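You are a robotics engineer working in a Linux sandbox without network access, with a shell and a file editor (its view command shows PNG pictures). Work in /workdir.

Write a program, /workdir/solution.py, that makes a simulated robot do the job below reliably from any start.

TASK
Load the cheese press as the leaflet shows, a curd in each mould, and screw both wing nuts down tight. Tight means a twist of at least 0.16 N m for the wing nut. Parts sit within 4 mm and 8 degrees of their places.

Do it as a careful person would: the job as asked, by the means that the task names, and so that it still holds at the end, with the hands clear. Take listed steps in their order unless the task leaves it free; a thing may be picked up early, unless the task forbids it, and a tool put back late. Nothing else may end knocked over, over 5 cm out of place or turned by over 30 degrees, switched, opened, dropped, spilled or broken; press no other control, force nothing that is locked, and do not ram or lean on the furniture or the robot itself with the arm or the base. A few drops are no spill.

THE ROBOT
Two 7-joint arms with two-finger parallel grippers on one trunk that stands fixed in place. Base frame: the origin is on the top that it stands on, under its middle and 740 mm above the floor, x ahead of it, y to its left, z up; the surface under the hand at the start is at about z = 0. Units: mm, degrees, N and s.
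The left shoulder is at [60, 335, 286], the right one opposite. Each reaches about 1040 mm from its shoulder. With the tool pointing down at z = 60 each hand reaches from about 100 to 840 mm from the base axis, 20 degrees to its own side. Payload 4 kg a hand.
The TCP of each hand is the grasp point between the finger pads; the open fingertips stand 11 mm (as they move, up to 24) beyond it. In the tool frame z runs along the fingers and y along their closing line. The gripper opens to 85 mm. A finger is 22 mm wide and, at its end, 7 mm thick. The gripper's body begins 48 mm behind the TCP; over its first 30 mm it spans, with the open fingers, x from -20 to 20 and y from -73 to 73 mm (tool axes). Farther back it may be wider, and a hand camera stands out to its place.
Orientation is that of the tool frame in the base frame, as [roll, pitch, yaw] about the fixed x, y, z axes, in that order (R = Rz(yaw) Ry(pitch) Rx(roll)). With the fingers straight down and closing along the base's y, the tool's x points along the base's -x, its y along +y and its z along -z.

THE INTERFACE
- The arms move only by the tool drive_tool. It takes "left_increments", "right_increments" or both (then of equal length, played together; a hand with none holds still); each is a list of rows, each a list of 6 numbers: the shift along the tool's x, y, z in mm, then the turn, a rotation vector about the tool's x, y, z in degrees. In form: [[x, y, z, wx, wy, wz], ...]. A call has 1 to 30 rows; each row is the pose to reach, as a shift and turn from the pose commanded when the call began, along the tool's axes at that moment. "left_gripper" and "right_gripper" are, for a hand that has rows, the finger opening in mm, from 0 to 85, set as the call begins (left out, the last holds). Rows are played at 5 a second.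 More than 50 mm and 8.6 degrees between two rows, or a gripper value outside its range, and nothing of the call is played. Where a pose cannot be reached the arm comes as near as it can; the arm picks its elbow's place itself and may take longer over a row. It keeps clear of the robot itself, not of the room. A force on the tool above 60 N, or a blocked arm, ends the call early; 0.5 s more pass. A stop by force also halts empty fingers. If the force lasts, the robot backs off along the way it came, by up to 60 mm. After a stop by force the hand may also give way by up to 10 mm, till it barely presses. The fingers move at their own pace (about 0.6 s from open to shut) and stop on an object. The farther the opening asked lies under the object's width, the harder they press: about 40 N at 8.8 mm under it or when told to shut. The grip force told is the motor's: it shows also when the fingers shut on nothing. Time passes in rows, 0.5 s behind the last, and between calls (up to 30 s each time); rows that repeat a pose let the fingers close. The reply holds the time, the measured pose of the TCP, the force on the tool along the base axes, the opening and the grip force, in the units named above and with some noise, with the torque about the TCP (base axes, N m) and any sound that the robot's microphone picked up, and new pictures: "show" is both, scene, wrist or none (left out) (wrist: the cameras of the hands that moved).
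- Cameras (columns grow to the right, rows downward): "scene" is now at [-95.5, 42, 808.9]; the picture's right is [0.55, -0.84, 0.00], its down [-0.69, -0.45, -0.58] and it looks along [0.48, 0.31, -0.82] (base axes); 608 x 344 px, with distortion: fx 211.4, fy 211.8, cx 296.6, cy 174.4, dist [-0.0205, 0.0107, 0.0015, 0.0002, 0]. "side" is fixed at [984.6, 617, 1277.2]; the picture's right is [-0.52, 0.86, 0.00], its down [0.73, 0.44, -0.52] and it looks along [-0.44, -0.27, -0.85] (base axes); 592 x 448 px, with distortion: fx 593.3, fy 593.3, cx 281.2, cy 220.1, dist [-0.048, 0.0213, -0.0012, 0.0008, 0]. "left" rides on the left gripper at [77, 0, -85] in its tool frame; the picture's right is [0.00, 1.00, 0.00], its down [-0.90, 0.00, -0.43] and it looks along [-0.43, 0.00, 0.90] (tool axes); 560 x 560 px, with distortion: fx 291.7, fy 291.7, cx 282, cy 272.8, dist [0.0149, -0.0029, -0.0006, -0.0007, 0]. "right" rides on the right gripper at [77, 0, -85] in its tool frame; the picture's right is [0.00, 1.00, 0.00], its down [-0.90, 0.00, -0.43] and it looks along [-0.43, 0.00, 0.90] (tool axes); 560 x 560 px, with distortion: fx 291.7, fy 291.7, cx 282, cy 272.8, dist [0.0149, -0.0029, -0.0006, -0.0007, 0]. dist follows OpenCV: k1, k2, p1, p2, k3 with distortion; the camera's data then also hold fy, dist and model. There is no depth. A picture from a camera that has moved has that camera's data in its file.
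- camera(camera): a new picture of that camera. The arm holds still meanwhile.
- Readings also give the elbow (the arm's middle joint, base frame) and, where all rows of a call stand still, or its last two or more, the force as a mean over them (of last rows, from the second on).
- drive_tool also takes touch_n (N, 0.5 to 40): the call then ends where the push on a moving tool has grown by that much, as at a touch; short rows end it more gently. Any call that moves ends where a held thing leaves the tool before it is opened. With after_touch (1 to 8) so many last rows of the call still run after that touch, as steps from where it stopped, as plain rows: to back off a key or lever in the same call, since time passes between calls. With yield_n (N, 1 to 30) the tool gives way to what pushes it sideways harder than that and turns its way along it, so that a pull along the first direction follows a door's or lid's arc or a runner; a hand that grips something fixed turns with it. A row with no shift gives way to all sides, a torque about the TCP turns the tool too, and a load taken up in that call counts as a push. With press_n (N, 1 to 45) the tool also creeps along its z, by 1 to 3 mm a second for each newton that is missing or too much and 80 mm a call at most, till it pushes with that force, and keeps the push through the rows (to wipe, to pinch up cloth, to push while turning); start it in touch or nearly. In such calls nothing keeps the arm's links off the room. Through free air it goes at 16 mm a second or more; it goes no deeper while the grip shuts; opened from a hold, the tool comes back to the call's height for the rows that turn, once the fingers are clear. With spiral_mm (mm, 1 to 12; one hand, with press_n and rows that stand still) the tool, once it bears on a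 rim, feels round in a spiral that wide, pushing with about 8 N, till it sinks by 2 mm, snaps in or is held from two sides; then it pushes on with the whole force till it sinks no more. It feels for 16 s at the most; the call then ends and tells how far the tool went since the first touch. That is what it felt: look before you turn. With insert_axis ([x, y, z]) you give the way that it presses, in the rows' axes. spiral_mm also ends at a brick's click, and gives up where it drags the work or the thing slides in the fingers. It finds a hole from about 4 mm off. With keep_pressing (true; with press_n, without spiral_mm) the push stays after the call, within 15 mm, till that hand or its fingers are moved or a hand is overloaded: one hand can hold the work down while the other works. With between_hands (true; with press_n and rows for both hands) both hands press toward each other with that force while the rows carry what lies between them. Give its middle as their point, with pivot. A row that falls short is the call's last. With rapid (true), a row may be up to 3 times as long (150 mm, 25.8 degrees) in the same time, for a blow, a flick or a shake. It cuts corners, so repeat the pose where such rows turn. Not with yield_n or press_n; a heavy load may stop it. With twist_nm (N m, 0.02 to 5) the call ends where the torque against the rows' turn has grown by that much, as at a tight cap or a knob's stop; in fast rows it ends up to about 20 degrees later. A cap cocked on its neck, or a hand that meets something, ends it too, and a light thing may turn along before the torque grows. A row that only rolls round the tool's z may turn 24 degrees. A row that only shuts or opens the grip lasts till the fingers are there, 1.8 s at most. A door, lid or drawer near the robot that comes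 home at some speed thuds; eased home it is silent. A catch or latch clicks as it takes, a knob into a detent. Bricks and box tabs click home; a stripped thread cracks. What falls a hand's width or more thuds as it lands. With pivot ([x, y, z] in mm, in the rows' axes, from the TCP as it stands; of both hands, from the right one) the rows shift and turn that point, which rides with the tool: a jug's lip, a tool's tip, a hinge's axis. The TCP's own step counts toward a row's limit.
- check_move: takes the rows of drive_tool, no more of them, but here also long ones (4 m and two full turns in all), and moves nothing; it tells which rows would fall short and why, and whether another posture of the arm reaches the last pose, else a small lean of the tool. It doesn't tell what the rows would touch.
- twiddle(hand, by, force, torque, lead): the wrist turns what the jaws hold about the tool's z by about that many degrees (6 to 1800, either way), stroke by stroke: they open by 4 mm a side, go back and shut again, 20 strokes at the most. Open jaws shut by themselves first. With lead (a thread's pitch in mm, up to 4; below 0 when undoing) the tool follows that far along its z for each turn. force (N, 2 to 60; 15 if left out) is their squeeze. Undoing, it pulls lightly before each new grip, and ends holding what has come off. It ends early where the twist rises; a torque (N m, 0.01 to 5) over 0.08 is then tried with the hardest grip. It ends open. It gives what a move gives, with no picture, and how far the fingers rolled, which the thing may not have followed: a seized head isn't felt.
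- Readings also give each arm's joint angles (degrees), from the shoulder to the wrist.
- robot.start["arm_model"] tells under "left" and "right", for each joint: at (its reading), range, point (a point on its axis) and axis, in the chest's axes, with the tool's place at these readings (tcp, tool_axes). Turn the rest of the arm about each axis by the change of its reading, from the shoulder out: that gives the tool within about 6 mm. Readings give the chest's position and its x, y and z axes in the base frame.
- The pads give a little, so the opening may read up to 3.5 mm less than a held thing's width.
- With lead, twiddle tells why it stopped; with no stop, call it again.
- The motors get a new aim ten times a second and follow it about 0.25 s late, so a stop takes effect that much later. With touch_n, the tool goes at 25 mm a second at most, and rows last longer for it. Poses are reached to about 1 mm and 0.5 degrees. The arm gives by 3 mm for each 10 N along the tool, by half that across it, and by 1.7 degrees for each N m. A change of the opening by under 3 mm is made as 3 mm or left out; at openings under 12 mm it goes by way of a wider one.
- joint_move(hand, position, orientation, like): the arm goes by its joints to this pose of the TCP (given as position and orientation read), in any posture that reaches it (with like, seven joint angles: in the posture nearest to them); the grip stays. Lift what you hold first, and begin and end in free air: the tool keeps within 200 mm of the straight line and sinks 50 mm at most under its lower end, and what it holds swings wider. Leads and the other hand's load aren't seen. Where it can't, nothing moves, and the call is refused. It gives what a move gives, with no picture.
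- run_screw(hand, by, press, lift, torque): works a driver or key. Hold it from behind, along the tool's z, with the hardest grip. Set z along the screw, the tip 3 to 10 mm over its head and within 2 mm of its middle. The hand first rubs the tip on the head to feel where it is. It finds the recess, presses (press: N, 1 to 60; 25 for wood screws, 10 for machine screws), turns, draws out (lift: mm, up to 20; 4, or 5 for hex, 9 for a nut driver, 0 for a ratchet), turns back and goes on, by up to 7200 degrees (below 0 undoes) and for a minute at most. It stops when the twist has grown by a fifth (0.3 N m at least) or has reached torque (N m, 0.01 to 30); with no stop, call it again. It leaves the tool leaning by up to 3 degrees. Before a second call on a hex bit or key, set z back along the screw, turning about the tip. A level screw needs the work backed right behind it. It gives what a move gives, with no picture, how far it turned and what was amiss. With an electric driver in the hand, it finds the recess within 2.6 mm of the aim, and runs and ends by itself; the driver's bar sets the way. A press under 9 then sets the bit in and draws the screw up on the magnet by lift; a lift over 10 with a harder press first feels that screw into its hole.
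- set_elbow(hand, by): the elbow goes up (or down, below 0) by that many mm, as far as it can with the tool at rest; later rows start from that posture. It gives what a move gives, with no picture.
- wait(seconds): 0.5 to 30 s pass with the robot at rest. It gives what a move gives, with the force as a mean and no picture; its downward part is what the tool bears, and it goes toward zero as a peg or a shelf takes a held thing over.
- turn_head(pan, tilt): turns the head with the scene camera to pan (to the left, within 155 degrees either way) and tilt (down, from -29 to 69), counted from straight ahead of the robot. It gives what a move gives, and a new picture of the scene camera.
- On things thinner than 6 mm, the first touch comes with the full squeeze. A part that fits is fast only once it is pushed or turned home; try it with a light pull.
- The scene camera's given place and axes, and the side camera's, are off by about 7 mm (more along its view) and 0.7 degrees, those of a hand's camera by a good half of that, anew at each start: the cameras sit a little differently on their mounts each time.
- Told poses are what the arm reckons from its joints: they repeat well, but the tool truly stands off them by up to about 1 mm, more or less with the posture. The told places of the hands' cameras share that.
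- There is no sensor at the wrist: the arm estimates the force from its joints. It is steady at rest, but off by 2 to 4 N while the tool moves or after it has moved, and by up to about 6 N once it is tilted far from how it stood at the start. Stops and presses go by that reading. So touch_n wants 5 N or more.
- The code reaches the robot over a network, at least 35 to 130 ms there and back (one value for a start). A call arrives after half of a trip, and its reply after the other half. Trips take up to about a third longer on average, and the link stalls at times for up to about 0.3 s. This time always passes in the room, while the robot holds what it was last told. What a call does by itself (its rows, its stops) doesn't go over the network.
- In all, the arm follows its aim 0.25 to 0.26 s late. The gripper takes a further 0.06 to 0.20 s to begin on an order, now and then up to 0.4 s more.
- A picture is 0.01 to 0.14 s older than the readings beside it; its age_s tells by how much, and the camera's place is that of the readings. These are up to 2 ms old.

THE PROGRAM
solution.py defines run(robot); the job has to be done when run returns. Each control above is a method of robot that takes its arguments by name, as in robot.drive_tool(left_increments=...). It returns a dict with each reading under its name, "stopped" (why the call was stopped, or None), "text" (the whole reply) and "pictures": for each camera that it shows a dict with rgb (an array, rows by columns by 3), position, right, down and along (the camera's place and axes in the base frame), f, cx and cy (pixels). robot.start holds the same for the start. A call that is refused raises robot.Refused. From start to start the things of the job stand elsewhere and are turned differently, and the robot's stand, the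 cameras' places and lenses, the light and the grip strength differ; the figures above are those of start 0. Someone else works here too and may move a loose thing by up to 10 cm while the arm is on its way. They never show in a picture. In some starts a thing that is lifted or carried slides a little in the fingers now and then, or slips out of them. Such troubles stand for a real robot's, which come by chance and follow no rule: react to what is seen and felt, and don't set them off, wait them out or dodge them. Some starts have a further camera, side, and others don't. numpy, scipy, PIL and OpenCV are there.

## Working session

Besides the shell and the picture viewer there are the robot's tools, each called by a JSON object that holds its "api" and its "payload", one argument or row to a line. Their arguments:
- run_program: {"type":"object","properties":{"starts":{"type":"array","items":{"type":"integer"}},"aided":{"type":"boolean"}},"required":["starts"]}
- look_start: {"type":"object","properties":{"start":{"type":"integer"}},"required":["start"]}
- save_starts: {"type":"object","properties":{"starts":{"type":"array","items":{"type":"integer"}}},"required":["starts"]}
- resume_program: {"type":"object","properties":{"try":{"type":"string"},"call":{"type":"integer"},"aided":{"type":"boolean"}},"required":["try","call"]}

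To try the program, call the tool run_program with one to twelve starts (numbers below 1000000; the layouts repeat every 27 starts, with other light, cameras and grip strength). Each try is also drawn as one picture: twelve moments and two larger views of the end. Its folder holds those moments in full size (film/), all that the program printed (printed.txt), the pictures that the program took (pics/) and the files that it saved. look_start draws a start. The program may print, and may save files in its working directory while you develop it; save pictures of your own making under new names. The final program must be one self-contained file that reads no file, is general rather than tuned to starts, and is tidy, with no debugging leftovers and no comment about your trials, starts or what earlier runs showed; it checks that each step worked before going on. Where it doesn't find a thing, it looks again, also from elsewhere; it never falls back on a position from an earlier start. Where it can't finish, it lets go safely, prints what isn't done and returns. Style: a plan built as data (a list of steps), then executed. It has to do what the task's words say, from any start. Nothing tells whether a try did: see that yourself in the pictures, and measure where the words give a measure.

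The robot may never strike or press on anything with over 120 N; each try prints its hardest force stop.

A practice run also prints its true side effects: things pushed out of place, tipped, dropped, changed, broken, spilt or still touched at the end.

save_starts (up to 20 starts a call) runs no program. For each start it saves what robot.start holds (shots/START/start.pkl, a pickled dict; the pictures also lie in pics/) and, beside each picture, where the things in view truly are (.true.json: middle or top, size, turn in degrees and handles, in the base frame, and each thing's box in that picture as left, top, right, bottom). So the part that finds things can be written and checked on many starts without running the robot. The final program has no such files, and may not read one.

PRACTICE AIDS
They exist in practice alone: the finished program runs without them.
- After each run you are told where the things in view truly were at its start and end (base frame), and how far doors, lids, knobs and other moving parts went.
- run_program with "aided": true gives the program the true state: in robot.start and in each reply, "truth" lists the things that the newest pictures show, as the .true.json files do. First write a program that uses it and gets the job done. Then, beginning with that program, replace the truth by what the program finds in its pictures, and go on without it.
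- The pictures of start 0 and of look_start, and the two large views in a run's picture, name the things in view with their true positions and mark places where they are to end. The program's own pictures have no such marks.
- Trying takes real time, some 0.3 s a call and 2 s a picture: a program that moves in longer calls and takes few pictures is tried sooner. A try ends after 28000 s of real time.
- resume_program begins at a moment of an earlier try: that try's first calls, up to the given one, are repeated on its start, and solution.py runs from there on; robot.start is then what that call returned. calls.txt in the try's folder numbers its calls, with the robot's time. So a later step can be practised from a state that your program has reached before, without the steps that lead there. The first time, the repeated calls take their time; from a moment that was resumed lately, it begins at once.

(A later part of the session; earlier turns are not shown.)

```bash
cd /workdir && sed -n 330,620p src/f_plan.py
```

```text
            return []
        arm, seat = grasp.arm, shifted(self.seat(step), step.fall * UP)
        yaws = np.arange(0, 360, 180 if step.kind in (TRAY, BAR) else 10)
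        poses = np.array([seat @ pose_of(rotation=turn(yaw * UP)) @ inverse(grasp.held) for yaw in yaws])
        cost = self.rate(arm, poses, grasp.release, np.r_[0, np.arange(8, step.over, 16), step.over], ignore=[part])
        if step.kind is NUT:
            cost += [0 if np.isfinite(c) and self.can_turn(arm, pose, START_TURN) else np.inf for pose, c in zip(poses, cost)]
        cost += ((grasp.lean - 8) / 35) ** 2 + 7 * arm.blind
        return [(cost[i], poses[i]) for i in np.argsort(cost) if np.isfinite(cost[i])]

    def aimed(self, step, grasp, like):
        """The tool pose nearest to a planned one that sets the part, as it is held now, at its place."""
        seat = shifted(self.seat(step), step.fall * UP)
        yaw = bearing((like @ grasp.held)[:3, 0]) - bearing(seat[:3, 0])
        if step.kind in (TRAY, BAR):
            yaw = 180 * round(yaw / 180)
        return seat @ pose_of(rotation=turn(yaw * UP)) @ inverse(grasp.held)

    def can_turn(self, arm, pose, by):
        """Whether the hand can turn this far clockwise from the pose, within the wrist's range."""
        turned = np.array([pose @ pose_of(rotation=turn(angle * UP)) for angle in np.linspace(0, by, 13)])
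        return arm.ease(turned).min() > 0 and self.room(arm, turned, CLEAR_OF_WINGS, self.scene.of(NUT)).min() > 0

    def turning_start(self, place, first):
        """An arm that can work a nut at this place, and the heading at which its strokes begin."""
        for arm in sorted(self.arms, key=lambda arm: arm is not first):
            start = bearing(place - arm.shoulder) + 140
            if self.can_turn(arm, tool_pose(place, start), 280):
                return arm, start
        raise Trouble("no arm can turn the nut")

    def headroom(self, arm, pose, opening, most):
        """How far the hand can go straight up from the pose, up to the given height."""
        lifts = np.linspace(0, max(most, 0), 13)
        poses = shifted(pose, lifts[:, None] * UP)
        room, ease = self.room(arm, poses, opening), arm.ease(poses)
        free = (room > min(2, room[0]) - 1) & (ease > min(3, ease[0]) - 1)
        return lifts[np.cumprod(free).sum() - 1]

    def lookout(self, grasp):
        """The pose high over a grasp from which its part is first looked at."""
        arm = grasp.arm
        for height in np.arange(self.headroom(arm, grasp.pose, grasp.opening, FIRST_LOOK), HOVER, -25):
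            with suppress(Blocked):
                return self.route(arm, arm.parking, shifted(grasp.pose, height * UP), grasp.opening)[-1]
        return shifted(grasp.pose, HOVER * UP)

    def viewpoints(self, point, first, height):
        """Arms and tool poses at this height whose cameras look at the point, the handiest first."""
        options = []
        for arm in (arm for arm in self.arms if not arm.blind):
            poses = np.array([tool_pose(np.zeros(3), heading, lean) for heading in range(0, 360, 20) for lean in (0, 20, 45)])
            camera, along = poses[:, :3, :3] @ CAMERA[0], poses[:, :3, :3] @ CAMERA[1]
            poses[:, :3, 3] = point - camera + along * ((height + camera[:, 2] - point[2]) / along[:, 2])[:, None]
            for pose, cost in zip(poses, self.rate(arm, poses, 85, (-15, 0, 15))):
                if np.isfinite(cost):
                    options.append((cost + self.travel(arm, arm.aim, pose) + (arm is not first), arm, pose))
        return [option[1:] for option in sorted(options, key=lambda option: option[0])]

    def direct(self, step, part, arms=None, leans=LEANS):
        """The best way to take the part straight to its place, or None."""
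        best = None
        for arm in arms or self.arms:
            known = {}
            for grasp in sorted(self.grasps(arm, part, leans), key=lambda grasp: grasp.cost):
                if best and grasp.cost > best.cost:
                    break
                key = (round(grasp.lean), *np.round(grasp.held[:3, 3]))
                if key not in known:
                    known[key] = self.seatings(step, grasp, part)
                if known[key]:
                    cost, goal = min(((cost + self.travel(arm, grasp.pose, goal), goal) for cost, goal in known[key]),
                                     key=lambda option: option[0])
                    best = cheapest([best, Carry(grasp, goal, grasp.cost + cost, True)])
        return best

    def travel(self, arm, start, end):
        a, b = arm.polar(start), arm.polar(end)
        return np.linalg.norm(end[:2, 3] - start[:2, 3]) / 800 + abs(a[3] - b[3]) / 500

    def free_spots(self, part):
        """Places on the bare table with room for the part and a hand."""
        x, y = np.meshgrid(np.arange(150, 900, 30), np.arange(-750, 750, 30))
        spots = np.r_[np.c_[x.ravel(), y.ravel(), np.full(x.size, 4)], [[*part.middle[:2], 4]]]
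        gaps = self.elbow_room(spots, part) - min(part.kind.radius, 50)
        return spots[gaps > 25, :2], gaps[gaps > 25]

    def elbow_room(self, points, part):
        """How far points just over the table lie from other things and from a strip along its edge."""
        gaps = [thing.distance(points, 150.0) for thing in self.scene.besides(part)]
        return np.min([*gaps, self.scene.on_table(points) - 45], axis=0)

    def settings(self, grasp, part, spot, lying=False):
        """The tool poses that set the held part down at a spot, upright or lying, with their costs."""
        arm, options = grasp.arm, []
        headings = np.arange(0, 360, 15)
        for left in {0, 0 if lying else SELF_RIGHTING.get(part.kind, 0)}:
            lean = np.sign(grasp.lean) * (abs(grasp.lean) - 90 * lying - left)
            if abs(grasp.held[1, 2]) > 0.7:
                lean = heading_and_lean(grasp.pose)[1]
            if abs(lean) > 70 or (left and abs(grasp.lean) < 50):
                continue
            poses = np.array([tool_pose(np.zeros(3), heading, lean) for heading in headings])
            corners = carry(poses[0] @ grasp.held, part.kind.corners)
            fall = max(0, corners[:, 2].min() - hand_over_table(poses[0], grasp.release))
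            if fall > (10 if part.kind in SELF_RIGHTING else 0.5):
                continue
            middles = (poses @ grasp.held)[:, :3] @ np.r_[part.kind.middle, 1]
            poses = shifted(poses, np.c_[spot - middles[:, :2], np.full(len(poses), fall - corners[:, 2].min())])
            cost = self.rate(arm, poses, grasp.release, (0, 8, 20, 38, HOVER), ignore=[part])
            outline = part.kind.edges[::5, 0]
            footprints = np.array([carry(pose @ grasp.held, outline) * [1, 1, 0] + 4 * UP for pose in poses])
            cost[self.elbow_room(footprints.reshape(-1, 3), part).reshape(len(poses), -1).min(1) < 15] = np.inf
            cost += left / 10 + fall / 4 + (lean / 60) ** 2 + np.array([self.travel(arm, grasp.pose, pose) for pose in poses])
            options += [(c, pose) for c, pose in zip(cost, poses) if np.isfinite(c)]
        return sorted(options, key=lambda option: option[0])

    def anywhere(self, grasp):
        """A tool pose that sets the held part down near by, standing or lying."""
        here = replace(grasp, pose=grasp.arm.aim)
        part = Thing(grasp.part.kind, here.pose @ grasp.held)
        for spot in self.handy_spots(part.middle[:2], part, grasp.arm, grasp.arm, 12):
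            for lying in (False, True):
                for _, goal in self.settings(here, part, spot, lying)[:1]:
                    return goal
        raise Trouble("there is no place to set the part down")

    def handy_spots(self, toward, part, giver, taker, count):
        """A few free spots, well apart, that are easy to reach for both arms and lie on the part's way."""
        spots, gaps = self.free_spots(part)
        reach = [np.linalg.norm(spots - arm.shoulder[:2], axis=1) for arm in (giver, taker)]
        way = np.linalg.norm(spots - part.middle[:2], axis=1) + np.linalg.norm(spots - toward, axis=1)
        effort = (way / 800 + np.maximum(0, 70 - gaps) / 30 + np.maximum(0, np.abs(reach[1] - 470) - 130) / 40
                  + np.maximum(0, np.abs(reach[0] - 520) - 170) / 60)
        chosen = []
        for spot in spots[np.argsort(effort)]:
            if len(chosen) < count and all(np.linalg.norm(spot - other) > 70 for other in chosen):
                chosen.append(spot)
        return chosen

    def takers(self, step, part):
        """The arms that could fit the part once they held it upright."""
        model, spot = Thing(part.kind, np.eye(4)), (0, UPRIGHT_HOLDS[part.kind].sides[0])
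        return [arm for arm in self.arms
                if any(self.seatings(step, self.grasp_at(arm, model, 0, lean, spot), part) for lean in (0, 24))]

    def by_table(self, step, part):
        """The best way to stand the part on the table so that it can go to its place from there, or None."""
        best, takers = None, self.takers(step, part)
        for arm in self.arms:
            grasps = sorted(self.grasps(arm, part), key=lambda grasp: -grasp.cost)
            grasps = {round(grasp.lean / 10): grasp for grasp in grasps if abs(grasp.lean) < 70 + SELF_RIGHTING.get(part.kind, 0)}
            grasps = sorted(grasps.values(), key=lambda grasp: grasp.cost + max(0, abs(grasp.lean) - 55) / 8)[:3]
            for taker in takers if grasps else ():
                for number, spot in enumerate(self.handy_spots(self.seat(step)[:2, 3], part, arm, taker, 8)):
                    if not best or number < 2:
                        best = cheapest([best, *(self.stopover(step, part, grasp, spot, taker) for grasp in grasps)])
        return best

    def stopover(self, step, part, grasp, spot, taker):
        for cost, goal in self.settings(grasp, part, spot)[:8 if part.kind.period else 1]:
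            with supposing(part, part.kind.resting(UPRIGHT, *spot, bearing((goal @ grasp.held)[:3, 0]))):
                onward = self.direct(step, part, [taker], (0,) if step.kind is NUT else (0, 24))
            if onward:
                return Carry(grasp, goal, 2 + grasp.cost + cost + onward.cost, False)
        return None

    def aside(self, step, part):
        """The best way to lay the part on its side where it is easy to stand up, or None."""
        best = None
        for arm in self.arms:
            grasps = sorted(self.grasps(arm, part) + self.end_grasps(arm, part), key=lambda grasp: grasp.cost)
            for grasp in [grasp for grasp in grasps if part.tilt < 135 or abs(grasp.lean) < 140][:3]:
                for number, spot in enumerate(self.handy_spots(self.seat(step)[:2, 3], part, arm, arm, 8)):
                    if best and number > 1:
                        break
                    for cost, goal in self.settings(grasp, part, spot, lying=True)[::2]:
                        if not best or 5 + grasp.cost + cost < best.cost:
                            with supposing(part, goal @ grasp.held):
                                onward = [next_grasp.cost + cost for taker in self.arms
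                                          for next_grasp in self.grasps(taker, part, (-35, 35)) if abs(next_grasp.lean) < 60
                                          for cost, _ in self.settings(next_grasp, part, spot)[:1]]
                            best = cheapest([best, onward and Carry(grasp, goal, 4 + grasp.cost + cost + min(onward), False)])
        return best

    def by_dragging(self, step, part):
        """The best way to draw a long part over the table by one end till it can be taken by its middle, or None."""
        ends = part.kind.corners[:, 0].max() * np.array([-0.75, -0.5, 0.5, 0.75]) if part.kind in (TRAY, BAR) else ()
        grasps = [cheapest(self.grasps(arm, part, LEANS[:9], along)) for arm in self.arms for along in ends]
        best, outline = None, carry(part.pose, part.kind.edges[:, 0]) * [1, 1, 0] + 4 * UP
        least = min(10, self.elbow_room(outline, part).min() - 1)
        for length, way, yaw in product((50, 90, 140), range(0, 360, 30), (0, -18, 18, -36, 36)):
            move, drags = nudged(np.eye(4), part.middle, np.r_[length * level(way), yaw * UP]), []
            for grasp in filter(None, grasps):
                poses = np.array(straight(grasp.pose, move @ grasp.pose, 15, 4))
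                swept = np.concatenate([carry(pose @ inverse(grasp.pose), outline) for pose in poses])
                if self.elbow_room(swept, part).min() > least:
                    cost = self.rate(grasp.arm, poses, grasp.release, (0, HOVER), ignore=[part]).max()
                    drags.append(Carry(grasp, poses[-1], 4 + grasp.cost + cost + length / 200, False, True))
            drag = cheapest(drags)
            if drag and drag.cost < (best.cost if best else np.inf):
                with supposing(part, move @ part.pose):
                    onward = [replace(grasp, cost=grasp.cost + 4) for arm in self.arms for grasp in self.grasps(arm, part)]
                    onward = cheapest([*onward, self.direct(step, part)])
                best = cheapest([best, onward and replace(drag, cost=drag.cost + onward.cost)])
        return best

    def choose(self, step, parts):
        """What to do next with one of these parts, or None."""
        for _ in range(6):
            best = None
            for way, good_enough in ((self.direct, 5), (self.by_table, 11), (self.aside, 11), (self.by_dragging, 11)):
                best = cheapest([best, *(way(step, part) for part in parts)])
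                if best and best.cost < good_enough:
                    break
            if not best or self.passable(step, best):
                return best
        return None

    def passable(self, step, option):
        """Whether the arm gets to the grasp and on from there. If not, these poses are shunned from now on."""
        grasp, arm = option.grasp, option.grasp.arm
        try:
            self.route(arm, arm.parking, shifted(grasp.pose, HOVER * UP), grasp.opening)
            if not option.dragged:
                over = shifted(option.goal, (step.over if option.final else LIFT) * UP)
                self.route(arm, shifted(grasp.pose, LIFT * UP), over, grasp.hold.width, grasp.load, [grasp.part])
            return True
        except Blocked:
            self.shun(arm, grasp.pose)
            self.shun(arm, option.goal)
            return False

    def route(self, arm, start, end, opening, load=None, ignore=()):
        """Poses from start to end: straight up, round the shoulder no higher than is needed, and straight down."""
        tops = [thing.corners[:, 2].max() for thing in self.scene.loose(TRAY, BAR, *SMALL_PARTS) if thing not in ignore]
        hanging = 25 if load is None else -(carry(start @ load.pose, load.kind.corners)[:, 2].min() - start[2, 3])
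        floor = min(max(tops, default=25), 75) + 20 + hanging
        middle = (start[:3, 3] + end[:3, 3]) / 2
        sidesteps = [[shifted(end, 150 * level(way))] for way in range(0, 360, 45)]
        sidesteps += [[shifted(start, 150 * level(way))] for way in range(0, 360, 90)]
        detours = [[arm.from_polar([radius, bearing(middle - arm.shoulder), middle[2], twist, 0])]
                   for radius in (430, 300, 600) for twist in (0, 90, -90)]
        detours += [[shifted(start, 150 * level(a)), shifted(end, 170 * level(b))]
                    for a in range(0, 360, 90) for b in range(0, 360, 60)]
        best, least = None, np.inf
        for number, stops in enumerate([[]] + sidesteps + detours):
            if best is not None and number > len(sidesteps) + 1:
                break
            corners = [start, *stops, end]
            way = np.array([start] + [pose for a, b in zip(corners, corners[1:]) for pose in arm.arc(a, b, 24, 7.6)])
            way[:, 2, 3] = floor if load is not None else np.maximum(floor, np.linspace(start[2, 3], end[2, 3], len(way)))
            if len(way) > least:
                continue
            poses = self.lifted(arm, way, start, end, opening, load, ignore)
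            if poses is not None:
                cost = len(way) + np.maximum(0, poses[:, 2, 3] - way[0, 2, 3]).sum() / (60 if load is not None else 400)
                if cost < least:
                    best, least = poses, cost
                if not stops and (load is None or poses[:, 2, 3].max() < max(floor, end[2, 3]) + 45):
                    break
        if best is None:
            raise Blocked("there is no free way for the arm")
        return list(best)

    def lifted(self, arm, way, start, end, opening, load, ignore):
        """The way, raised over what stands in it and joined to its start and end, or None."""
        margin, sag = (14, 0) if load is None else (8, SAG)
        heights, waiting = np.full(len(way), np.nan), np.arange(len(way))
        for lift in np.arange(0, 330, 15):
            poses = shifted(way[waiting], lift * UP)
            free = arm.ease(poses) > 0
            if free.any():
                free[free] = self.room(arm, shifted(poses[free], -sag * UP), opening, ignore, load, margin=margin) > 0
            heights[waiting[free]], waiting = poses[free, 2, 3], waiting[~free]
            if not len(waiting):
                break
        else:
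            return None
        heights = np.lib.stride_tricks.sliding_window_view(np.pad(heights, 1, "edge"), 3).max(1)
        if load is not None:
            heights = np.minimum(np.maximum.accumulate(heights), np.maximum.accumulate(heights[::-1])[::-1])
        way = shifted(way, (heights - way[:, 2, 3])[:, None] * UP)
        ends = [start, *way, end]
        poses = np.array([pose for a, b in zip(ends, ends[1:]) for pose in straight(a, b, 30, 8.3)])
        room = self.room(arm, np.r_[poses, [start]], opening, ignore, load)
        return poses if arm.ease(poses).min() > min(0, arm.ease(start)) - 2 and room.min() > min(0, room[-1]) - 1 else None
```

```bash
cd /workdir && cat src/g_bench.py; 
```

```text
# ---------------------------------------------------------------- travelling, looking and searching

# Wrist radius, azimuth toward the other arm, twist and lean of the views from which the table is surveyed.
SURVEY = [(380, -35, 0, 0), (400, -30, -70, 15), (470, -30, 0, 25), (470, -4, 0, 25), (470, 22, 0, 25),
          (560, 0, 0, 40), (560, 25, 0, 40), (450, 48, 0, 25), (380, 68, 0, 0), (400, 35, 110, 0),
          (380, 38, 0, 0), (400, 35, -100, 0), (380, 0, 0, 0)]
# Further views, far across, for an arm that has to look for both.
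ACROSS = [(600, 45, 0, 20), (600, 50, -45, 45), (600, 66, 0, 45), (600, 66, -50, 20), (600, 66, 50, 20)]
SURVEY_HEIGHT, SEARCH_HEIGHT = 315.0, 265.0


class Bench:
    """The arms and cameras at the table. One arm works at a time, while the other is parked."""

    def __init__(self, robot):
        self.link = Link(robot)
        self.arms = [Arm(self.link, side) for side in ("left", "right")]
        self.eyes = {"scene": Eye(7, 0.7), **{arm.side: Eye(3, 0.4, arm.blind) for arm in self.arms}}
        self.scene = Scene([arm.shoulder for arm in self.arms])
        self.planner = Planner(self.scene, self.arms)
        self.working = self.arms[0]
        self.grasp = None       # how the working hand holds its part
        self.astray = None      # a thing that was not where it should be
        self.vouched = None     # a thing that a search has found where it had been missed

    def look(self):
        """A new view from the working hand."""
        arm = self.working
        view = View(self.link.call("camera", camera=arm.side)["pictures"][arm.side], self.eyes[arm.side], arm.pose)
        if self.grasp:
            view.load = [Thing(self.grasp.part.kind, arm.pose @ self.grasp.held)]
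        return view

    def travel(self, arm, goal, opening=None):
        """Takes the hand to the goal by a free way, with what it holds."""
        if arm is not self.working:
            self.park()
            self.working = arm
        grasp = self.grasp
        opening = grasp.hold.width if grasp else opening or arm.opening
        try:
            poses = self.way_to(goal, opening)
            cramped = opening > arm.opening and self.planner.room(arm, [arm.aim, *poses], opening).min() < 0
            arm.cruise(poses, None if grasp or cramped else opening)
        except Blocked:
            self.planner.shun(arm, goal)
            raise
        if cramped and not grasp:
            arm.grip(opening)

    def way_to(self, goal, opening):
        """A way that the working arm can follow. An empty hand first goes to its parking place where that helps."""
        arm, grasp = self.working, self.grasp
        if not grasp:
            with suppress(Blocked):
                if arm.strain() < 30:
                    return arm.checked(self.planner.route(arm, arm.aim, goal, opening))
            self.park()
        return arm.checked(self.planner.route(arm, arm.aim, goal, opening, grasp and grasp.load))

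    def rise(self, height):
        """Lifts the working hand straight up toward this height, as far as there is room."""
        arm = self.working
        lift = self.planner.headroom(arm, arm.aim, arm.opening, height - arm.aim[2, 3])
        if lift > 0:
            arm.move(shifted(arm.aim, lift * UP), 25)

    def park(self):
        """Takes the working arm out of the way and restores its posture."""
        arm = self.working
        if np.linalg.norm(arm.aim[:3, 3] - arm.parking[:3, 3]) > 10:
            try:
                arm.cruise(self.planner.route(arm, arm.aim, arm.parking, arm.opening))
            except Trouble:
                arm.play(straight(arm.aim, shifted(arm.aim, max(0, SURVEY_HEIGHT - arm.aim[2, 3]) * UP), 25), touch_n=12)
                if arm.aim[2, 3] < SEARCH_HEIGHT:
                    raise
                arm.swing_to(arm.parking)
        if arm.strain() > 12:
            arm.swing_to(arm.parking)

    def round_of_views(self, twist=0.0):
        """Views from high over the whole table, as far as it is seen to reach."""
        views, arms = [], [arm for arm in self.arms if not arm.blind]
        for arm in arms:
            self.park()
            self.working, first = arm, len(views)
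            for radius, azimuth, turned, lean in SURVEY if len(arms) > 1 else SURVEY[:7] + ACROSS + SURVEY[7:]:
                pose = arm.from_polar([radius, -arm.mirror * azimuth, SURVEY_HEIGHT, -arm.mirror * (turned + twist), lean])
                if len(views) > first:
                    chart = Chart(views, *TABLE_BOUNDS, self.scene.robot, cell=10)
                    if chart.at(chart.inside_table(), pose[:3, 3]) < -40:
                        continue
                if self.planner.room(arm, pose, 85) > 0:
                    arm.play(arm.arc(arm.aim, pose), 85, rest=2)
                    views.append(self.look())
            arm.play(arm.arc(arm.aim, arm.parking))
        return views

    def survey(self):
        """Finds the press and all its parts."""
        for arm in self.arms:
            arm.move(shifted(arm.aim, max(0, 370 - arm.aim[2, 3]) * UP))
            arm.swing_to(arm.parking)
        views = [View(self.link.call("turn_head", pan=0, tilt=60)["pictures"]["scene"], self.eyes["scene"])]
        for twist in (0, 35):
            views += self.round_of_views(twist)
            self.scene.take_stock(views, self.eyes.values())
            if not self.scene.missing():
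                break
        if not self.scene.of(BASE):
            raise Lost("the press base was not found")
        self.scene.placed["base"] = self.scene.of(BASE)[0]

    def views_of(self, point, count):
        """Views of a place from different sides."""
        views = []
        for arm, pose in self.planner.viewpoints(point, self.working, max(SEARCH_HEIGHT, point[2] + 75)):
            if len(views) < count and all(view.pose[:3, 2] @ pose[:3, :3] @ CAMERA[1] < 0.87 for view in views):
                with suppress(Trouble):
                    self.travel(arm, pose, 85)
                    views.append(self.look())
        return views

    def find(self, kind, around, instead=None):
        """Looks for a thing, first round a place and then ever farther."""
        self.rise(SEARCH_HEIGHT)
        views = []
        for stage, (radius, least) in enumerate([(160, 0.35), (330, 0.3), (900, 0.25), (900, LEAST_MERIT)]):
            if stage == 0:
                views += self.views_of(around, 3)
            elif stage == 1:
                places = around * [1, 1, 0] + 170 * level(np.arange(0, 360, 72))
                views += [view for place in places[self.scene.on_table(places) > 0] for view in self.views_of(place, 1)]
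            else:
                views += self.round_of_views(35 * (stage - 2))
            found = self.scene.search(kind, views, around, radius, instead)
            if found and merit(found) > least:
                return found
        raise Lost(f"the {kind.name} was not found")

    def miss(self, thing):
        """Breaks off because a view doesn't show the thing, unless several views have just shown it there."""
        if thing is not self.vouched and not self.working.blind:
            self.astray = thing
            raise Trouble(f"the {thing.kind.name} is not where it was")

    def track_down(self, thing):
        """Finds a thing that is no longer where it was."""
        self.scene.missed.append(replace(thing))
        found = self.find(thing.kind, thing.middle, thing)
        self.astray, self.vouched = None, thing if np.linalg.norm(found.middle - thing.middle) < 3 else None
        self.scene.relocate(thing, found.pose)
```

```bash
cd /workdir && cat src/h_job.py; cat hook.py
```

```text
# ---------------------------------------------------------------- handling the parts

# How a part may have moved in the fingers, on its way or in a try that failed: mm ahead, mm down, degrees round the
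# pads, and by how much that has to fit the picture better than no move.
SLID = [*[(0, down, 0, 0.1) for down in (3, 6, 9, 12)], *[(ahead, 0, 0, 0.2) for ahead in (-8, -4, 4, 8)]]
BUMPED = [*[(0, down, 0, 0.18) for down in (-4, 4, 8)], *[(ahead, 0, 0, 0.08) for ahead in (-3, 3)]]
SWUNG = [(0, 0, angle, 0.08) for angle in (-18, -12, -6, 6, 12, 18)]
# Where a part is offered to its place, one try after the other: mm ahead and mm sideways.
OFFERS = [(0, 0), (0, 0), (1.8, 0), (-1.8, 0), (0, 1.8), (0, -1.8)]
# A part that bears on a rim is rubbed once round a circle of these radii and then in a spiral back to the middle.
RUBS = (2.8, 4.0)
SPIRAL = np.minimum(np.linspace(2, 0, 28), 1)[:, None] * level(30 * np.arange(28))


def seen_in_hand(load, view, moves):
    """The pose of a held part in the tool's axes, as the hand's camera shows it."""
    close = view.from_tool()
    axes = np.array([np.cross(close.up, [0, 1, 0]), [0, 1, 0], -close.up]).T
    overhang = np.sign(load.middle[1]) * (abs(load.middle[1]) > 20)     # a part held by its edge sags as it slides
    play, pivot = 0.18 if load.kind.radius < 50 else FIXED, (load.kind.radius / 100) ** 2
    tries = []
    for ahead, down, angle, handicap in [(0, 0, 0, 0), *moves]:
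        pose = nudged(load.pose, load.middle, np.r_[axes @ [ahead, 0, down], axes @ [overhang * down / 2, 0, 0]])
        pads = min(load.middle[2], 12) * UP
        seen = replace(load, pose=nudged(pose, pads, np.array([0, 0, 0, 0, angle, 0])))
        slack = (FIXED, 0.3, 3) if down else (3 if ahead else play, 0.3, FIXED)
        fit([seen], [close], (), (*slack, 1 if overhang else FIXED, 2 if angle else pivot, FIXED), (8, 5, 3, 2), axes=axes)
        if not handicap or np.abs(seen.corners - load.corners).max() > 1.5:
            tries.append(replace(seen, score=seen.score - handicap))
    return max(tries, key=merit).pose


class Hands(Bench):
    """Picks parts up, sets them down and fits them."""

    def holding(self):
        arm, hold = self.working, self.grasp.hold
        return arm.grips() and min(0.65 * hold.width - 0.5, hold.shut + 3) < arm.width < hold.width + 4

    def lower(self, goal, touch=7.0, slowly=0.0):
        """Goes down to the goal, feeling its way, the first stretch slowly. Returns how far over it the hand was stopped."""
        arm, height = self.working, np.inf
        while height - arm.aim[2, 3] > 1.5:
            height = arm.aim[2, 3]
            between = shifted(goal, max(0, height - slowly - goal[2, 3]) * UP)
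            stopped = arm.play(straight(arm.aim, between, 1.25) + straight(between, goal, 5), touch_n=touch)
            if stopped and self.grasp and not self.holding():
                raise Dropped("it slipped out of the fingers")
            if not stopped or arm.aim[2, 3] < goal[2, 3] + 1:
                break
        return arm.aim[2, 3] - goal[2, 3]

    def approach(self, grasp):
        """Hovers over the part and looks at it twice on the way. Returns the grasp for the part as it is seen."""
        arm, part, views = grasp.arm, grasp.part, []
        self.travel(arm, self.planner.lookout(grasp), grasp.opening)
        for next_height in (HOVER, grasp.depth):
            views.append(self.look())
            before = part.pose
            if self.scene.refine(part, views[-1:], (8, 5, 3, 2)):
                self.scene.refine(part, views)
                grasp = grasp.following(before)
            else:
                part.pose = before
                self.miss(part)
            arm.move(shifted(grasp.pose, next_height * UP), 20)
        return grasp

    def pick(self, grasp):
        """Grips the part."""
        arm, grasp = grasp.arm, self.approach(grasp)
        arm.settle()
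        soft = grasp.part.kind is CURD
        if self.lower(shifted(grasp.pose, -2 * soft * UP)) < 2.5:
            arm.settle()
            (arm.grip_softly if soft else arm.grip)(grasp.hold.shut)
            self.grasp = grasp
            if self.holding():
                return self.scene.things.remove(grasp.part)
            self.grasp = None
            arm.grip(grasp.opening)
        self.planner.shun(arm, grasp.pose)
        arm.move(shifted(grasp.pose, HOVER * UP), 15)
        self.astray = grasp.part
        raise Trouble("the fingers did not get hold of it")

    def let_go(self, lift):
        """Opens the fingers, notes where the part was left and goes straight up."""
        arm, grasp = self.working, self.grasp
        grasp.part.pose = arm.pose @ grasp.held
        self.scene.things.append(grasp.part)
        self.grasp = None
        arm.grip(grasp.release)
        arm.play(straight(arm.aim, shifted(arm.aim, lift * UP), 12))

    def set_down(self, goal):
        """Sets the held part on the table."""
        part = self.grasp.part
        self.travel(self.working, shifted(goal, LIFT * UP))
        self.lower(goal)
        self.let_go(HOVER)
        if part.tilt < 50:
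            part.pose = part.kind.resting(UPRIGHT, *part.middle[:2], bearing(part.pose[:3, 0]))

    def lift(self):
        """Lifts the gripped part clear of what it lies on."""
        arm = self.working
        arm.play(straight(arm.aim, shifted(arm.aim, LIFT * UP), 10))
        if not self.holding():
            raise Dropped("it slipped out of the fingers")

    def drag(self, move):
        """Draws the held part over the table."""
        arm = self.working
        arm.play(straight(arm.aim, move @ arm.aim, 8, 2), touch_n=12)
        self.let_go(HOVER)

    def take_aim(self, step, goal, moves):
        """Hovers where the held part is seen to be in line with its place. Returns the pose at which it is in."""
        arm, grasp = self.working, self.grasp
        for _ in range(3):
            if not self.holding():
                raise Dropped("it slipped out of the fingers")
            view = self.look()
            if step.kind is not SPRING:     # a coil looks the same at any depth in the fingers
                grasp.held = seen_in_hand(grasp.load, view, moves)
                view.load = [Thing(step.kind, view.tool @ grasp.held)]
            if not self.scene.fit_press([view], self.scene.placed[step.onto]):
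                self.miss(self.scene.placed["base"])
            goal, before = self.planner.aimed(step, grasp, goal), goal
            if np.linalg.norm(goal[:3, 3] - before[:3, 3]) < 2.2 and angle_between(goal[:3, :3], before[:3, :3]) < 1.5:
                break
            arm.move(shifted(goal, step.over * UP), 10)
        return goal

    def insert(self, step, goal):
        """Brings the held part over its place, works it in and lets go."""
        arm = self.working
        self.travel(arm, shifted(goal, step.over * UP))
        for number, (ahead, sideways) in enumerate(OFFERS if step.kind is NUT else OFFERS[:4]):
            may_swing = step.kind is BAR or (number and step.kind is not NUT)
            goal = self.take_aim(step, goal, (BUMPED if number else SLID) + (SWUNG if may_swing else []))
            heading = heading_and_lean(goal)[0]
            went_in = self.offer(step, shifted(goal, ahead * level(heading) + sideways * level(heading + 90)))
            held_fast = not went_in and arm.play(straight(arm.aim, shifted(goal, step.over * UP), 5), touch_n=15)
            if went_in or held_fast:
                return self.let_go(goal[2, 3] + step.over + 15 - arm.aim[2, 3])
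        raise Trouble("it would not go in")

    def offer(self, step, goal):
        """One try at getting the part in. Returns whether it is in, or may have fallen in."""
        try:
            if self.lower(shifted(goal, (step.entry - step.fall + 5) * UP)) < 1:
                self.working.settle()
            return self.start_thread(goal) if step.kind is NUT else self.feel_in(step, goal)
        except Dropped:
            return not self.holding()

    def feel_in(self, step, goal):
        """Lowers the part, and rubs it round wherever it is held up. Returns whether it came down to its place."""
        short, radii, doubt = self.lower(goal, slowly=10), list(RUBS), step.snug
        while radii and (doubt or short >= step.give):
            self.working.follow(shifted(goal, max(0, short - 1.5) * UP + radii[0] * SPIRAL))
            short, before, doubt = self.lower(goal, step.push, slowly=5), short, False
            if before - short < 5:
                radii.pop(0)
        return short < step.give

    def start_thread(self, goal):
        """Sets the nut on the rod, gives it most of a turn and tries it with a light pull."""
        arm = self.working
        self.lower(shifted(goal, -4 * UP), 5, slowly=9)
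        start, axis = arm.aim, (arm.aim @ self.grasp.held)[:3, 3]
        turns = np.arange(7.5, START_TURN + 1, 7.5)
        arm.play([nudged(start, axis, np.r_[np.zeros(5), -angle]) for angle in turns], press_n=5)
        eased, forces = shifted(arm.aim, 1.5 * UP), []
        for lift in (0, 3.5, 5.5, 7.5):
            arm.play([shifted(eased, lift * UP)], rest=3)
            forces.append(arm.reading("ft_force")[2])
            if forces[0] - forces[-1] > 7:
                arm.play([eased])
                return True
        arm.play(arm.arc(arm.aim, shifted(start, 7 * UP)))
        return False

    def run_down(self, nut, bottom):
        """Screws the nut down stroke by stroke, with the fingers astride its hub. Returns whether it came tight."""
        place = np.r_[nut.pose[:2, 3], ROD_TOP + 1 + fingertip(STRADDLE)]
        arm, start = self.planner.turning_start(place, self.working)

        def hand():
            return wrap(start - 140 - heading_and_lean(arm.aim)[0]) + 140

        def wings():
            return (start - bearing(nut.pose[:3, 0]) + 10) % 180 - 10

        if arm is not self.working or np.linalg.norm(arm.aim[:2, 3] - place[:2]) > 10:
            self.travel(arm, tool_pose(place + 40 * UP, start - wings()), CLEAR_OF_WINGS)
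        arm.move(tool_pose(place, start - hand()), 10, CLEAR_OF_WINGS)
        tight = False
        for _ in range(18):
            arm.aim = tool_pose(place, start - hand())
            arm.roll(wings() - hand(), 22)
            arm.grip(STRADDLE)
            stopped = arm.roll(STROKE - wings(), 20 if nut.pose[2, 3] > bottom + 2.7 else 8, twist_nm=0.35)
            twist = self.twist_on() if stopped else 0
            turned = hand() - WING_PLAY - wings()
            nut.pose = nudged(nut.pose, nut.middle, np.r_[0, 0, -PITCH * turned / 360, 0, 0, -turned])
            if twist > TIGHT:
                arm.roll(-10, 5, rest=3)
                tight = twist - arm.reading("wrist_torque")[2] > 2 * LEAST_TWIST
            arm.grip(CLEAR_OF_WINGS)
            if tight:
                break
        arm.move(shifted(arm.aim, 45 * UP), 15)
        return tight

    def twist_on(self):
        """Turns on in small steps till the twist at rest says that the nut is tight. Returns that twist."""
        arm = self.working
        for _ in range(16):
            if arm.reading("wrist_torque")[2] > TIGHT:
                break
            arm.roll(1.5, 1.5, rest=3)
        return arm.reading("wrist_torque")[2]

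    def empty_hand(self):
        """Sets down what the working hand still holds after a trouble."""
        for _ in range(3):
            if self.grasp and self.holding():
                with suppress(Trouble):
                    self.set_down(self.planner.anywhere(self.grasp))
        if self.grasp and self.holding():
            with suppress(Dropped):
                self.lower(shifted(self.working.aim, -hand_over_table(self.working.aim, self.grasp.release) * UP))
                self.let_go(HOVER)
        if self.grasp:
            self.working.grip(self.grasp.release)
            self.grasp = None


# ---------------------------------------------------------------- carrying out the plan

ATTEMPTS = 12


class Job(Hands):
    """Carries out the steps of a plan and checks each of them."""

    def __init__(self, robot, plan):
        super().__init__(robot)
        self.plan, self.done = plan, set()

    @property
    def pending(self):
        return [step for step in self.plan if step not in self.done]

    def carry_out(self):
        self.survey()
        actions, attempts = {"fit": self.fit_part, "tighten": self.tighten}, dict.fromkeys(self.plan, 0)
        while self.pending:
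            step = self.pending[0]
            attempts[step] += 1
            if attempts[step] > ATTEMPTS:
                raise Trouble(f"no way was found to {step}")
            try:
                if self.astray:
                    self.track_down(self.astray)
                if actions[step.action](step):
                    self.done.add(step)
                    self.vouched = None
            except Lost:
                raise
            except Trouble as trouble:
                print(f"{step}: {trouble}")
                self.empty_hand()

    def fit_part(self, step):
        """Takes a part to its place, or else to a spot from which it can be taken there. Returns whether it is in place."""
        if len(self.scene.of(step.kind)) < step.kind.count:
            self.scene.things.append(self.find(step.kind, self.working.aim[:3, 3] * [1, 1, 0]))
        option = self.planner.choose(step, self.scene.loose(step.kind))
        if not option:
            self.planner.shunned.clear()
            for part in self.scene.loose(step.kind):
                self.track_down(part)
            raise Trouble("no hand can take it as it lies")
        self.pick(option.grasp)
        if option.dragged:
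            self.drag(option.goal @ inverse(option.grasp.pose))
            return False
        self.lift()
        if not option.final:
            self.set_down(option.goal)
            return False
        self.insert(step, option.goal)
        self.shake_down(step, option)
        if not self.in_place(step, option.grasp.part):
            raise Trouble("it does not sit at its place")
        self.scene.placed[step.name] = option.grasp.part
        return True

    def shake_down(self, step, option):
        """Jogs a part that may hang on the rods between the open fingers, till it is seen to be down."""
        arm, over = self.working, self.working.aim
        for reach in step.jogs:
            if self.seated(step, option.grasp.part, [self.look()]).score > step.sure:
                break
            astride = self.planner.aimed(step, option.grasp, option.goal)
            arm.move(shifted(astride, (over[2, 3] - astride[2, 3]) * UP), 10)
            self.lower(shifted(astride, -4 * UP))
            arm.play(shifted(arm.aim, reach * np.sin(np.linspace(0, 4 * np.pi, 29))[:, None] * arm.aim[:3, 1]))
            arm.play(straight(arm.aim, shifted(arm.aim, (over[2, 3] - arm.aim[2, 3]) * UP), 12))

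    def tighten(self, step):
        """Screws a nut down. Returns whether it is down and tight; a nut that has come off is fitted anew."""
        nut = self.scene.placed[step.name]
        if self.run_down(nut, step.z):
            return nut.pose[2, 3] < step.z + 2 or self.in_place(step, nut)
        if not self.in_place(step, nut):
            del self.scene.placed[step.name]
            self.done = {other for other in self.done if other.name != step.name}
        raise Trouble("it does not come tight")

    def seated(self, step, part, views):
        """The part, fitted to the views as if it sat at its place."""
        self.scene.fit_press(views, self.scene.placed["base"])
        seen = Thing(part.kind, pose_of(self.planner.seat(step)[:3, 3], turn(bearing(part.pose[:3, 0]) * UP)))
        fit([seen], views, self.scene.besides(part), on_level(3, 10))
        return seen

    def near_place(self, step, part):
        seat = Thing(part.kind, self.planner.seat(step))
        return (np.linalg.norm(part.middle[:2] - seat.middle[:2]) < 4 and part.tilt < 8
                and abs(part.corners[:, 2].max() - seat.corners[:, 2].max()) < 3)

    def in_place(self, step, part):
        """Looks where the part has ended up, from more sides where one leaves a doubt. Returns whether it is in place."""
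        views, others = [self.look()], self.scene.besides(part)
        seen = self.seated(step, part, views)
        if seen.score < step.sure or not self.near_place(step, seen):
            views += self.views_of(seen.middle, 2)
            seen = self.seated(step, part, views)
        if seen.score < step.sure:
            askew = right_way_round(rock(seen, views, others), views, others)
            boxed_in = step.kind is CURD and askew.middle[2] < seen.middle[2] + 4      # it has no room to lean
            seen = askew if askew.score > seen.score + 0.15 and not boxed_in else seen
        part.pose = seen.pose
        if seen.score < 0.7 * step.sure:
            self.track_down(part)
        if not self.near_place(step, part):
            return False
        part.pose = pose_of([*part.middle[:2], self.planner.seat(step)[2, 3]], turn(bearing(part.pose[:3, 0]) * UP))
        return True


def run(robot):
    job = Job(robot, PLAN)
    try:
        job.carry_out()
        print("The press is loaded and both wing nuts are tight.")
    except Exception as trouble:
        print(f"Stopped: {trouble}. Not done: {', '.join(map(str, job.pending))}.")
    with suppress(Trouble):
        job.empty_hand()
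        job.park()

import pickle, sys, time, traceback
np.set_printoptions(suppress=True, precision=1, linewidth=220)
_N={'cheese follower':FOLLOWER,'cheese mould':MOULD,'cheese press base':BASE,'coil spring':SPRING,'fresh curd':CURD,'leaflet':LEAFLET,'pressing bar':BAR,'thick washer':WASHER,'whey tray':TRAY,'wing nut':NUT,'slate board':SLATE,'peg board':PEG_BOARD}
class _D: trail=[]; calls=0; pics=0; truth=[]; states=[]; job=None; f=None; t=0
def _log(*a):
    if _D.f is None: _D.f=open('log.txt','w')
    _D.f.write(f'[{_D.calls} p{_D.pics} {_D.t:.0f}s] '+' '.join(f'{x:.2f}' if isinstance(x,float) else str(x) for x in a)+'\n'); _D.f.flush()
_print=print
def print(*a):
    _log('PRINT',*a)
    if not str(a[0]).endswith(': done'): _print(*a)
_call=Link.call
def _c(self,name,**k):
    r=_call(self,name,**k); _D.calls+=1; _D.t=r.get('time',_D.t)
    if r.get('pictures'): _D.pics+=1; _D.truth=r.get('truth',[])
    if r.get('stopped'): _log('  stop',r['stopped'][:70],'z',[r[s+'_position'][2] for s in('left','right')])
    if name=='check_move' and 'fall short' in r['text']: _log('  check',r['text'][:300])
    _D.trail.append({'name':name,'args':{a:b for a,b in k.items() if 'incre' not in a},**{a:b for a,b in r.items() if a not in('pictures','truth','text')},**({'text':r['text']} if name=='set_elbow' else {})})
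    for key in r:
        if 'sound' in key or 'heard' in key: _log('  sound',r[key])
    return r
Link.call=_c
def _err(th):
    c=[t for t in _D.truth if _N[t['name']] is th.kind]
    if not c: return ''
    t=min(c,key=lambda t:np.linalg.norm(th.middle-t['centre']))
    m=th.middle if th.kind is not BASE else np.r_[th.middle[:2],t['centre'][2]]
    return f"err {m-t['centre']} ttilt {t['tilt']}"+(f" dyaw {(bearing(th.pose[:3,0])-t['yaw']+45)%90-45:.1f}" if th.kind.period else '')
_look=Bench.look
def _l(self):
    v=_look(self); sc=self.scene; names={id(t):n for n,t in sc.placed.items()}; fr=sys._getframe(1); st=[]
    while fr: st.append(fr.f_code.co_name); fr=fr.f_back
    _D.states.append(dict(call=_D.calls,pic=_D.pics,by=[s for s in st if s[0] not in'_<'][:3],side=self.working.side,tool=v.tool,mount=v.eye.mount.copy(),tints=None,
        things=[(t.kind.name,t.pose.copy(),names.get(id(t))) for t in sc.things],held=self.grasp and (self.grasp.part.kind.name,self.grasp.held.copy()),truth=_D.truth,step=getattr(_D,'step',None)))
    pickle.dump(_D.states,open('states.pkl','wb')) if _D.pics%25==0 else 0
    return v
Bench.look=_l
def _wrap(cls,name,before=None,after=None):
    f=getattr(cls,name)
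    def _g(self,*a,**k):
        b=before(self,*a,**k) if before else None
        r=f(self,*a,**k)
        if after: after(self,r,b,*a,**k)
        return r
    setattr(cls,name,_g)
def _adv(s,step): _D.step=step.name; _log('=====',step)
_wrap(Job,'fit_part',_adv); _wrap(Job,'tighten',_adv,lambda s,r,b,step:_log(' tight',r,s.scene.placed[step.name].pose[:3,3]))
_wrap(Bench,'survey',None,lambda s,r,b:_log('survey',len(s.scene.things),[k.name for k in s.scene.missing()],[e.mount[:3,3] for e in s.eyes.values()]))
_wrap(Planner,'choose',None,lambda s,r,b,*a:r and _log('plan',r.grasp.arm.side,r.grasp.part.middle,'tilt',round(r.grasp.part.tilt),'hl',np.array(heading_and_lean(r.grasp.pose)),'final' if r.final else r.goal[:3,3],'hl',np.array(heading_and_lean(r.goal)),float(r.cost)))
_wrap(Scene,'refine',lambda s,t,*a:t.middle,lambda s,r,b,t,v,*a:_D.states and _D.states[-1]['by'][0]=='approach' and len(a)>0 and _log(' refine',t.kind.name,float(t.score),t.middle-b,'tilt',float(t.tilt),_err(t)))
_wrap(Hands,'pick',None,lambda s,r,b,*a:_log(' picked w',s.working.width,'F',s.working.reading('grasp_force'),'strain',float(s.working.strain())))
_fit=fit
def fit(things,*a,**k):
    _fit(things,*a,**k); _D.scores=[*getattr(_D,'scores',[])[-14:],[t.score for t in things]]
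_sih=seen_in_hand
def seen_in_hand(load,view,m):
    p=_sih(load,view,m); sc=[x[0] for x in _D.scores[-len(m)-1:]]
    _log(' hold',float(sc[0]),*[float(max([0]+[c for c,h in zip(sc[1:],m) if h[i]])) for i in (1,0,2)],'d',carry(p,load.kind.middle)-load.middle,'rot',Rotation.from_matrix(p[:3,:3]@load.pose[:3,:3].T).as_rotvec(degrees=True),_err(Thing(load.kind,view.tool@p))); return p
_wrap(Scene,'fit_press',lambda s,v,u:u.middle,lambda s,r,b,v,u:_log(' press',r,*[f'{max(x):.2f}/{sum(x):.2f}' for x in _D.scores[-2-(r and u.kind is not BASE):]],u.kind.name,'d',(u.middle-b)[:2],_err(u)))
_wrap(Hands,'lower',None,lambda s,r,b,*a,**k:(abs(r)>.01 or k) and _log(' lower',k,float(r),'F',s.working.reading('ft_force')))
_wrap(Hands,'offer',None,lambda s,r,b,*a,**k:r or _log(' OFFER failed'))
_wrap(Job,'seated',None,lambda s,r,b,step,p,v:_log(' seated',len(v),float(r.score),r.pose[:3,3]-s.planner.seat(step)[:3,3],_err(r)))
_rock=rock
def rock(t,*a):
    r=_rock(t,*a)
    if sys._getframe(1).f_code.co_name=='in_place': _log(' askew',float(r.score),r.middle-t.middle,float(r.tilt))
    return r
_wrap(Hands,'start_thread',None,lambda s,r,b,*a:_log(' thread',r,s.working.pose[:3,3],s.working.reading('ft_force')))
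_wrap(Arm,'roll',None,lambda s,r,b,by,*a,**k:(by>0 or by==-10) and _log(' roll',float(by),'Tz',s.reading('wrist_torque')[2],'w',s.width,'q7',s.reading('joint angles')[6],s.reading('ft_force')))
_wrap(Arm,'play',None,lambda s,r,b,p,*a,**k:k.get('rest')==3 and sys._getframe(2).f_code.co_name=='start_thread' and _log('  rest',s.pose[:3,3],s.reading('ft_force')))
_wrap(Scene,'search',None,lambda s,r,b,kind,v,around,radius,*a:_log(' search',kind.name,len(v),radius,r and (r.middle,round(r.tilt),round(r.score,2),round(r.look,2),_err(r))))
_co=Job.carry_out
def _co2(s):
    try: _co(s)
    except Trouble: raise
    except Exception: _log(traceback.format_exc()); _print(traceback.format_exc()[-600:]); raise
Job.carry_out=_co2
_run=run
def run(robot):
    t0=time.process_time()
    try: _run(robot)
    except Exception: _log(traceback.format_exc()); _print(traceback.format_exc()[-600:])
    finally:
        pickle.dump(_D.states,open('states.pkl','wb')); pickle.dump(_D.trail,open('trail.pkl','wb')); _log('END cpu',time.process_time()-t0)
```

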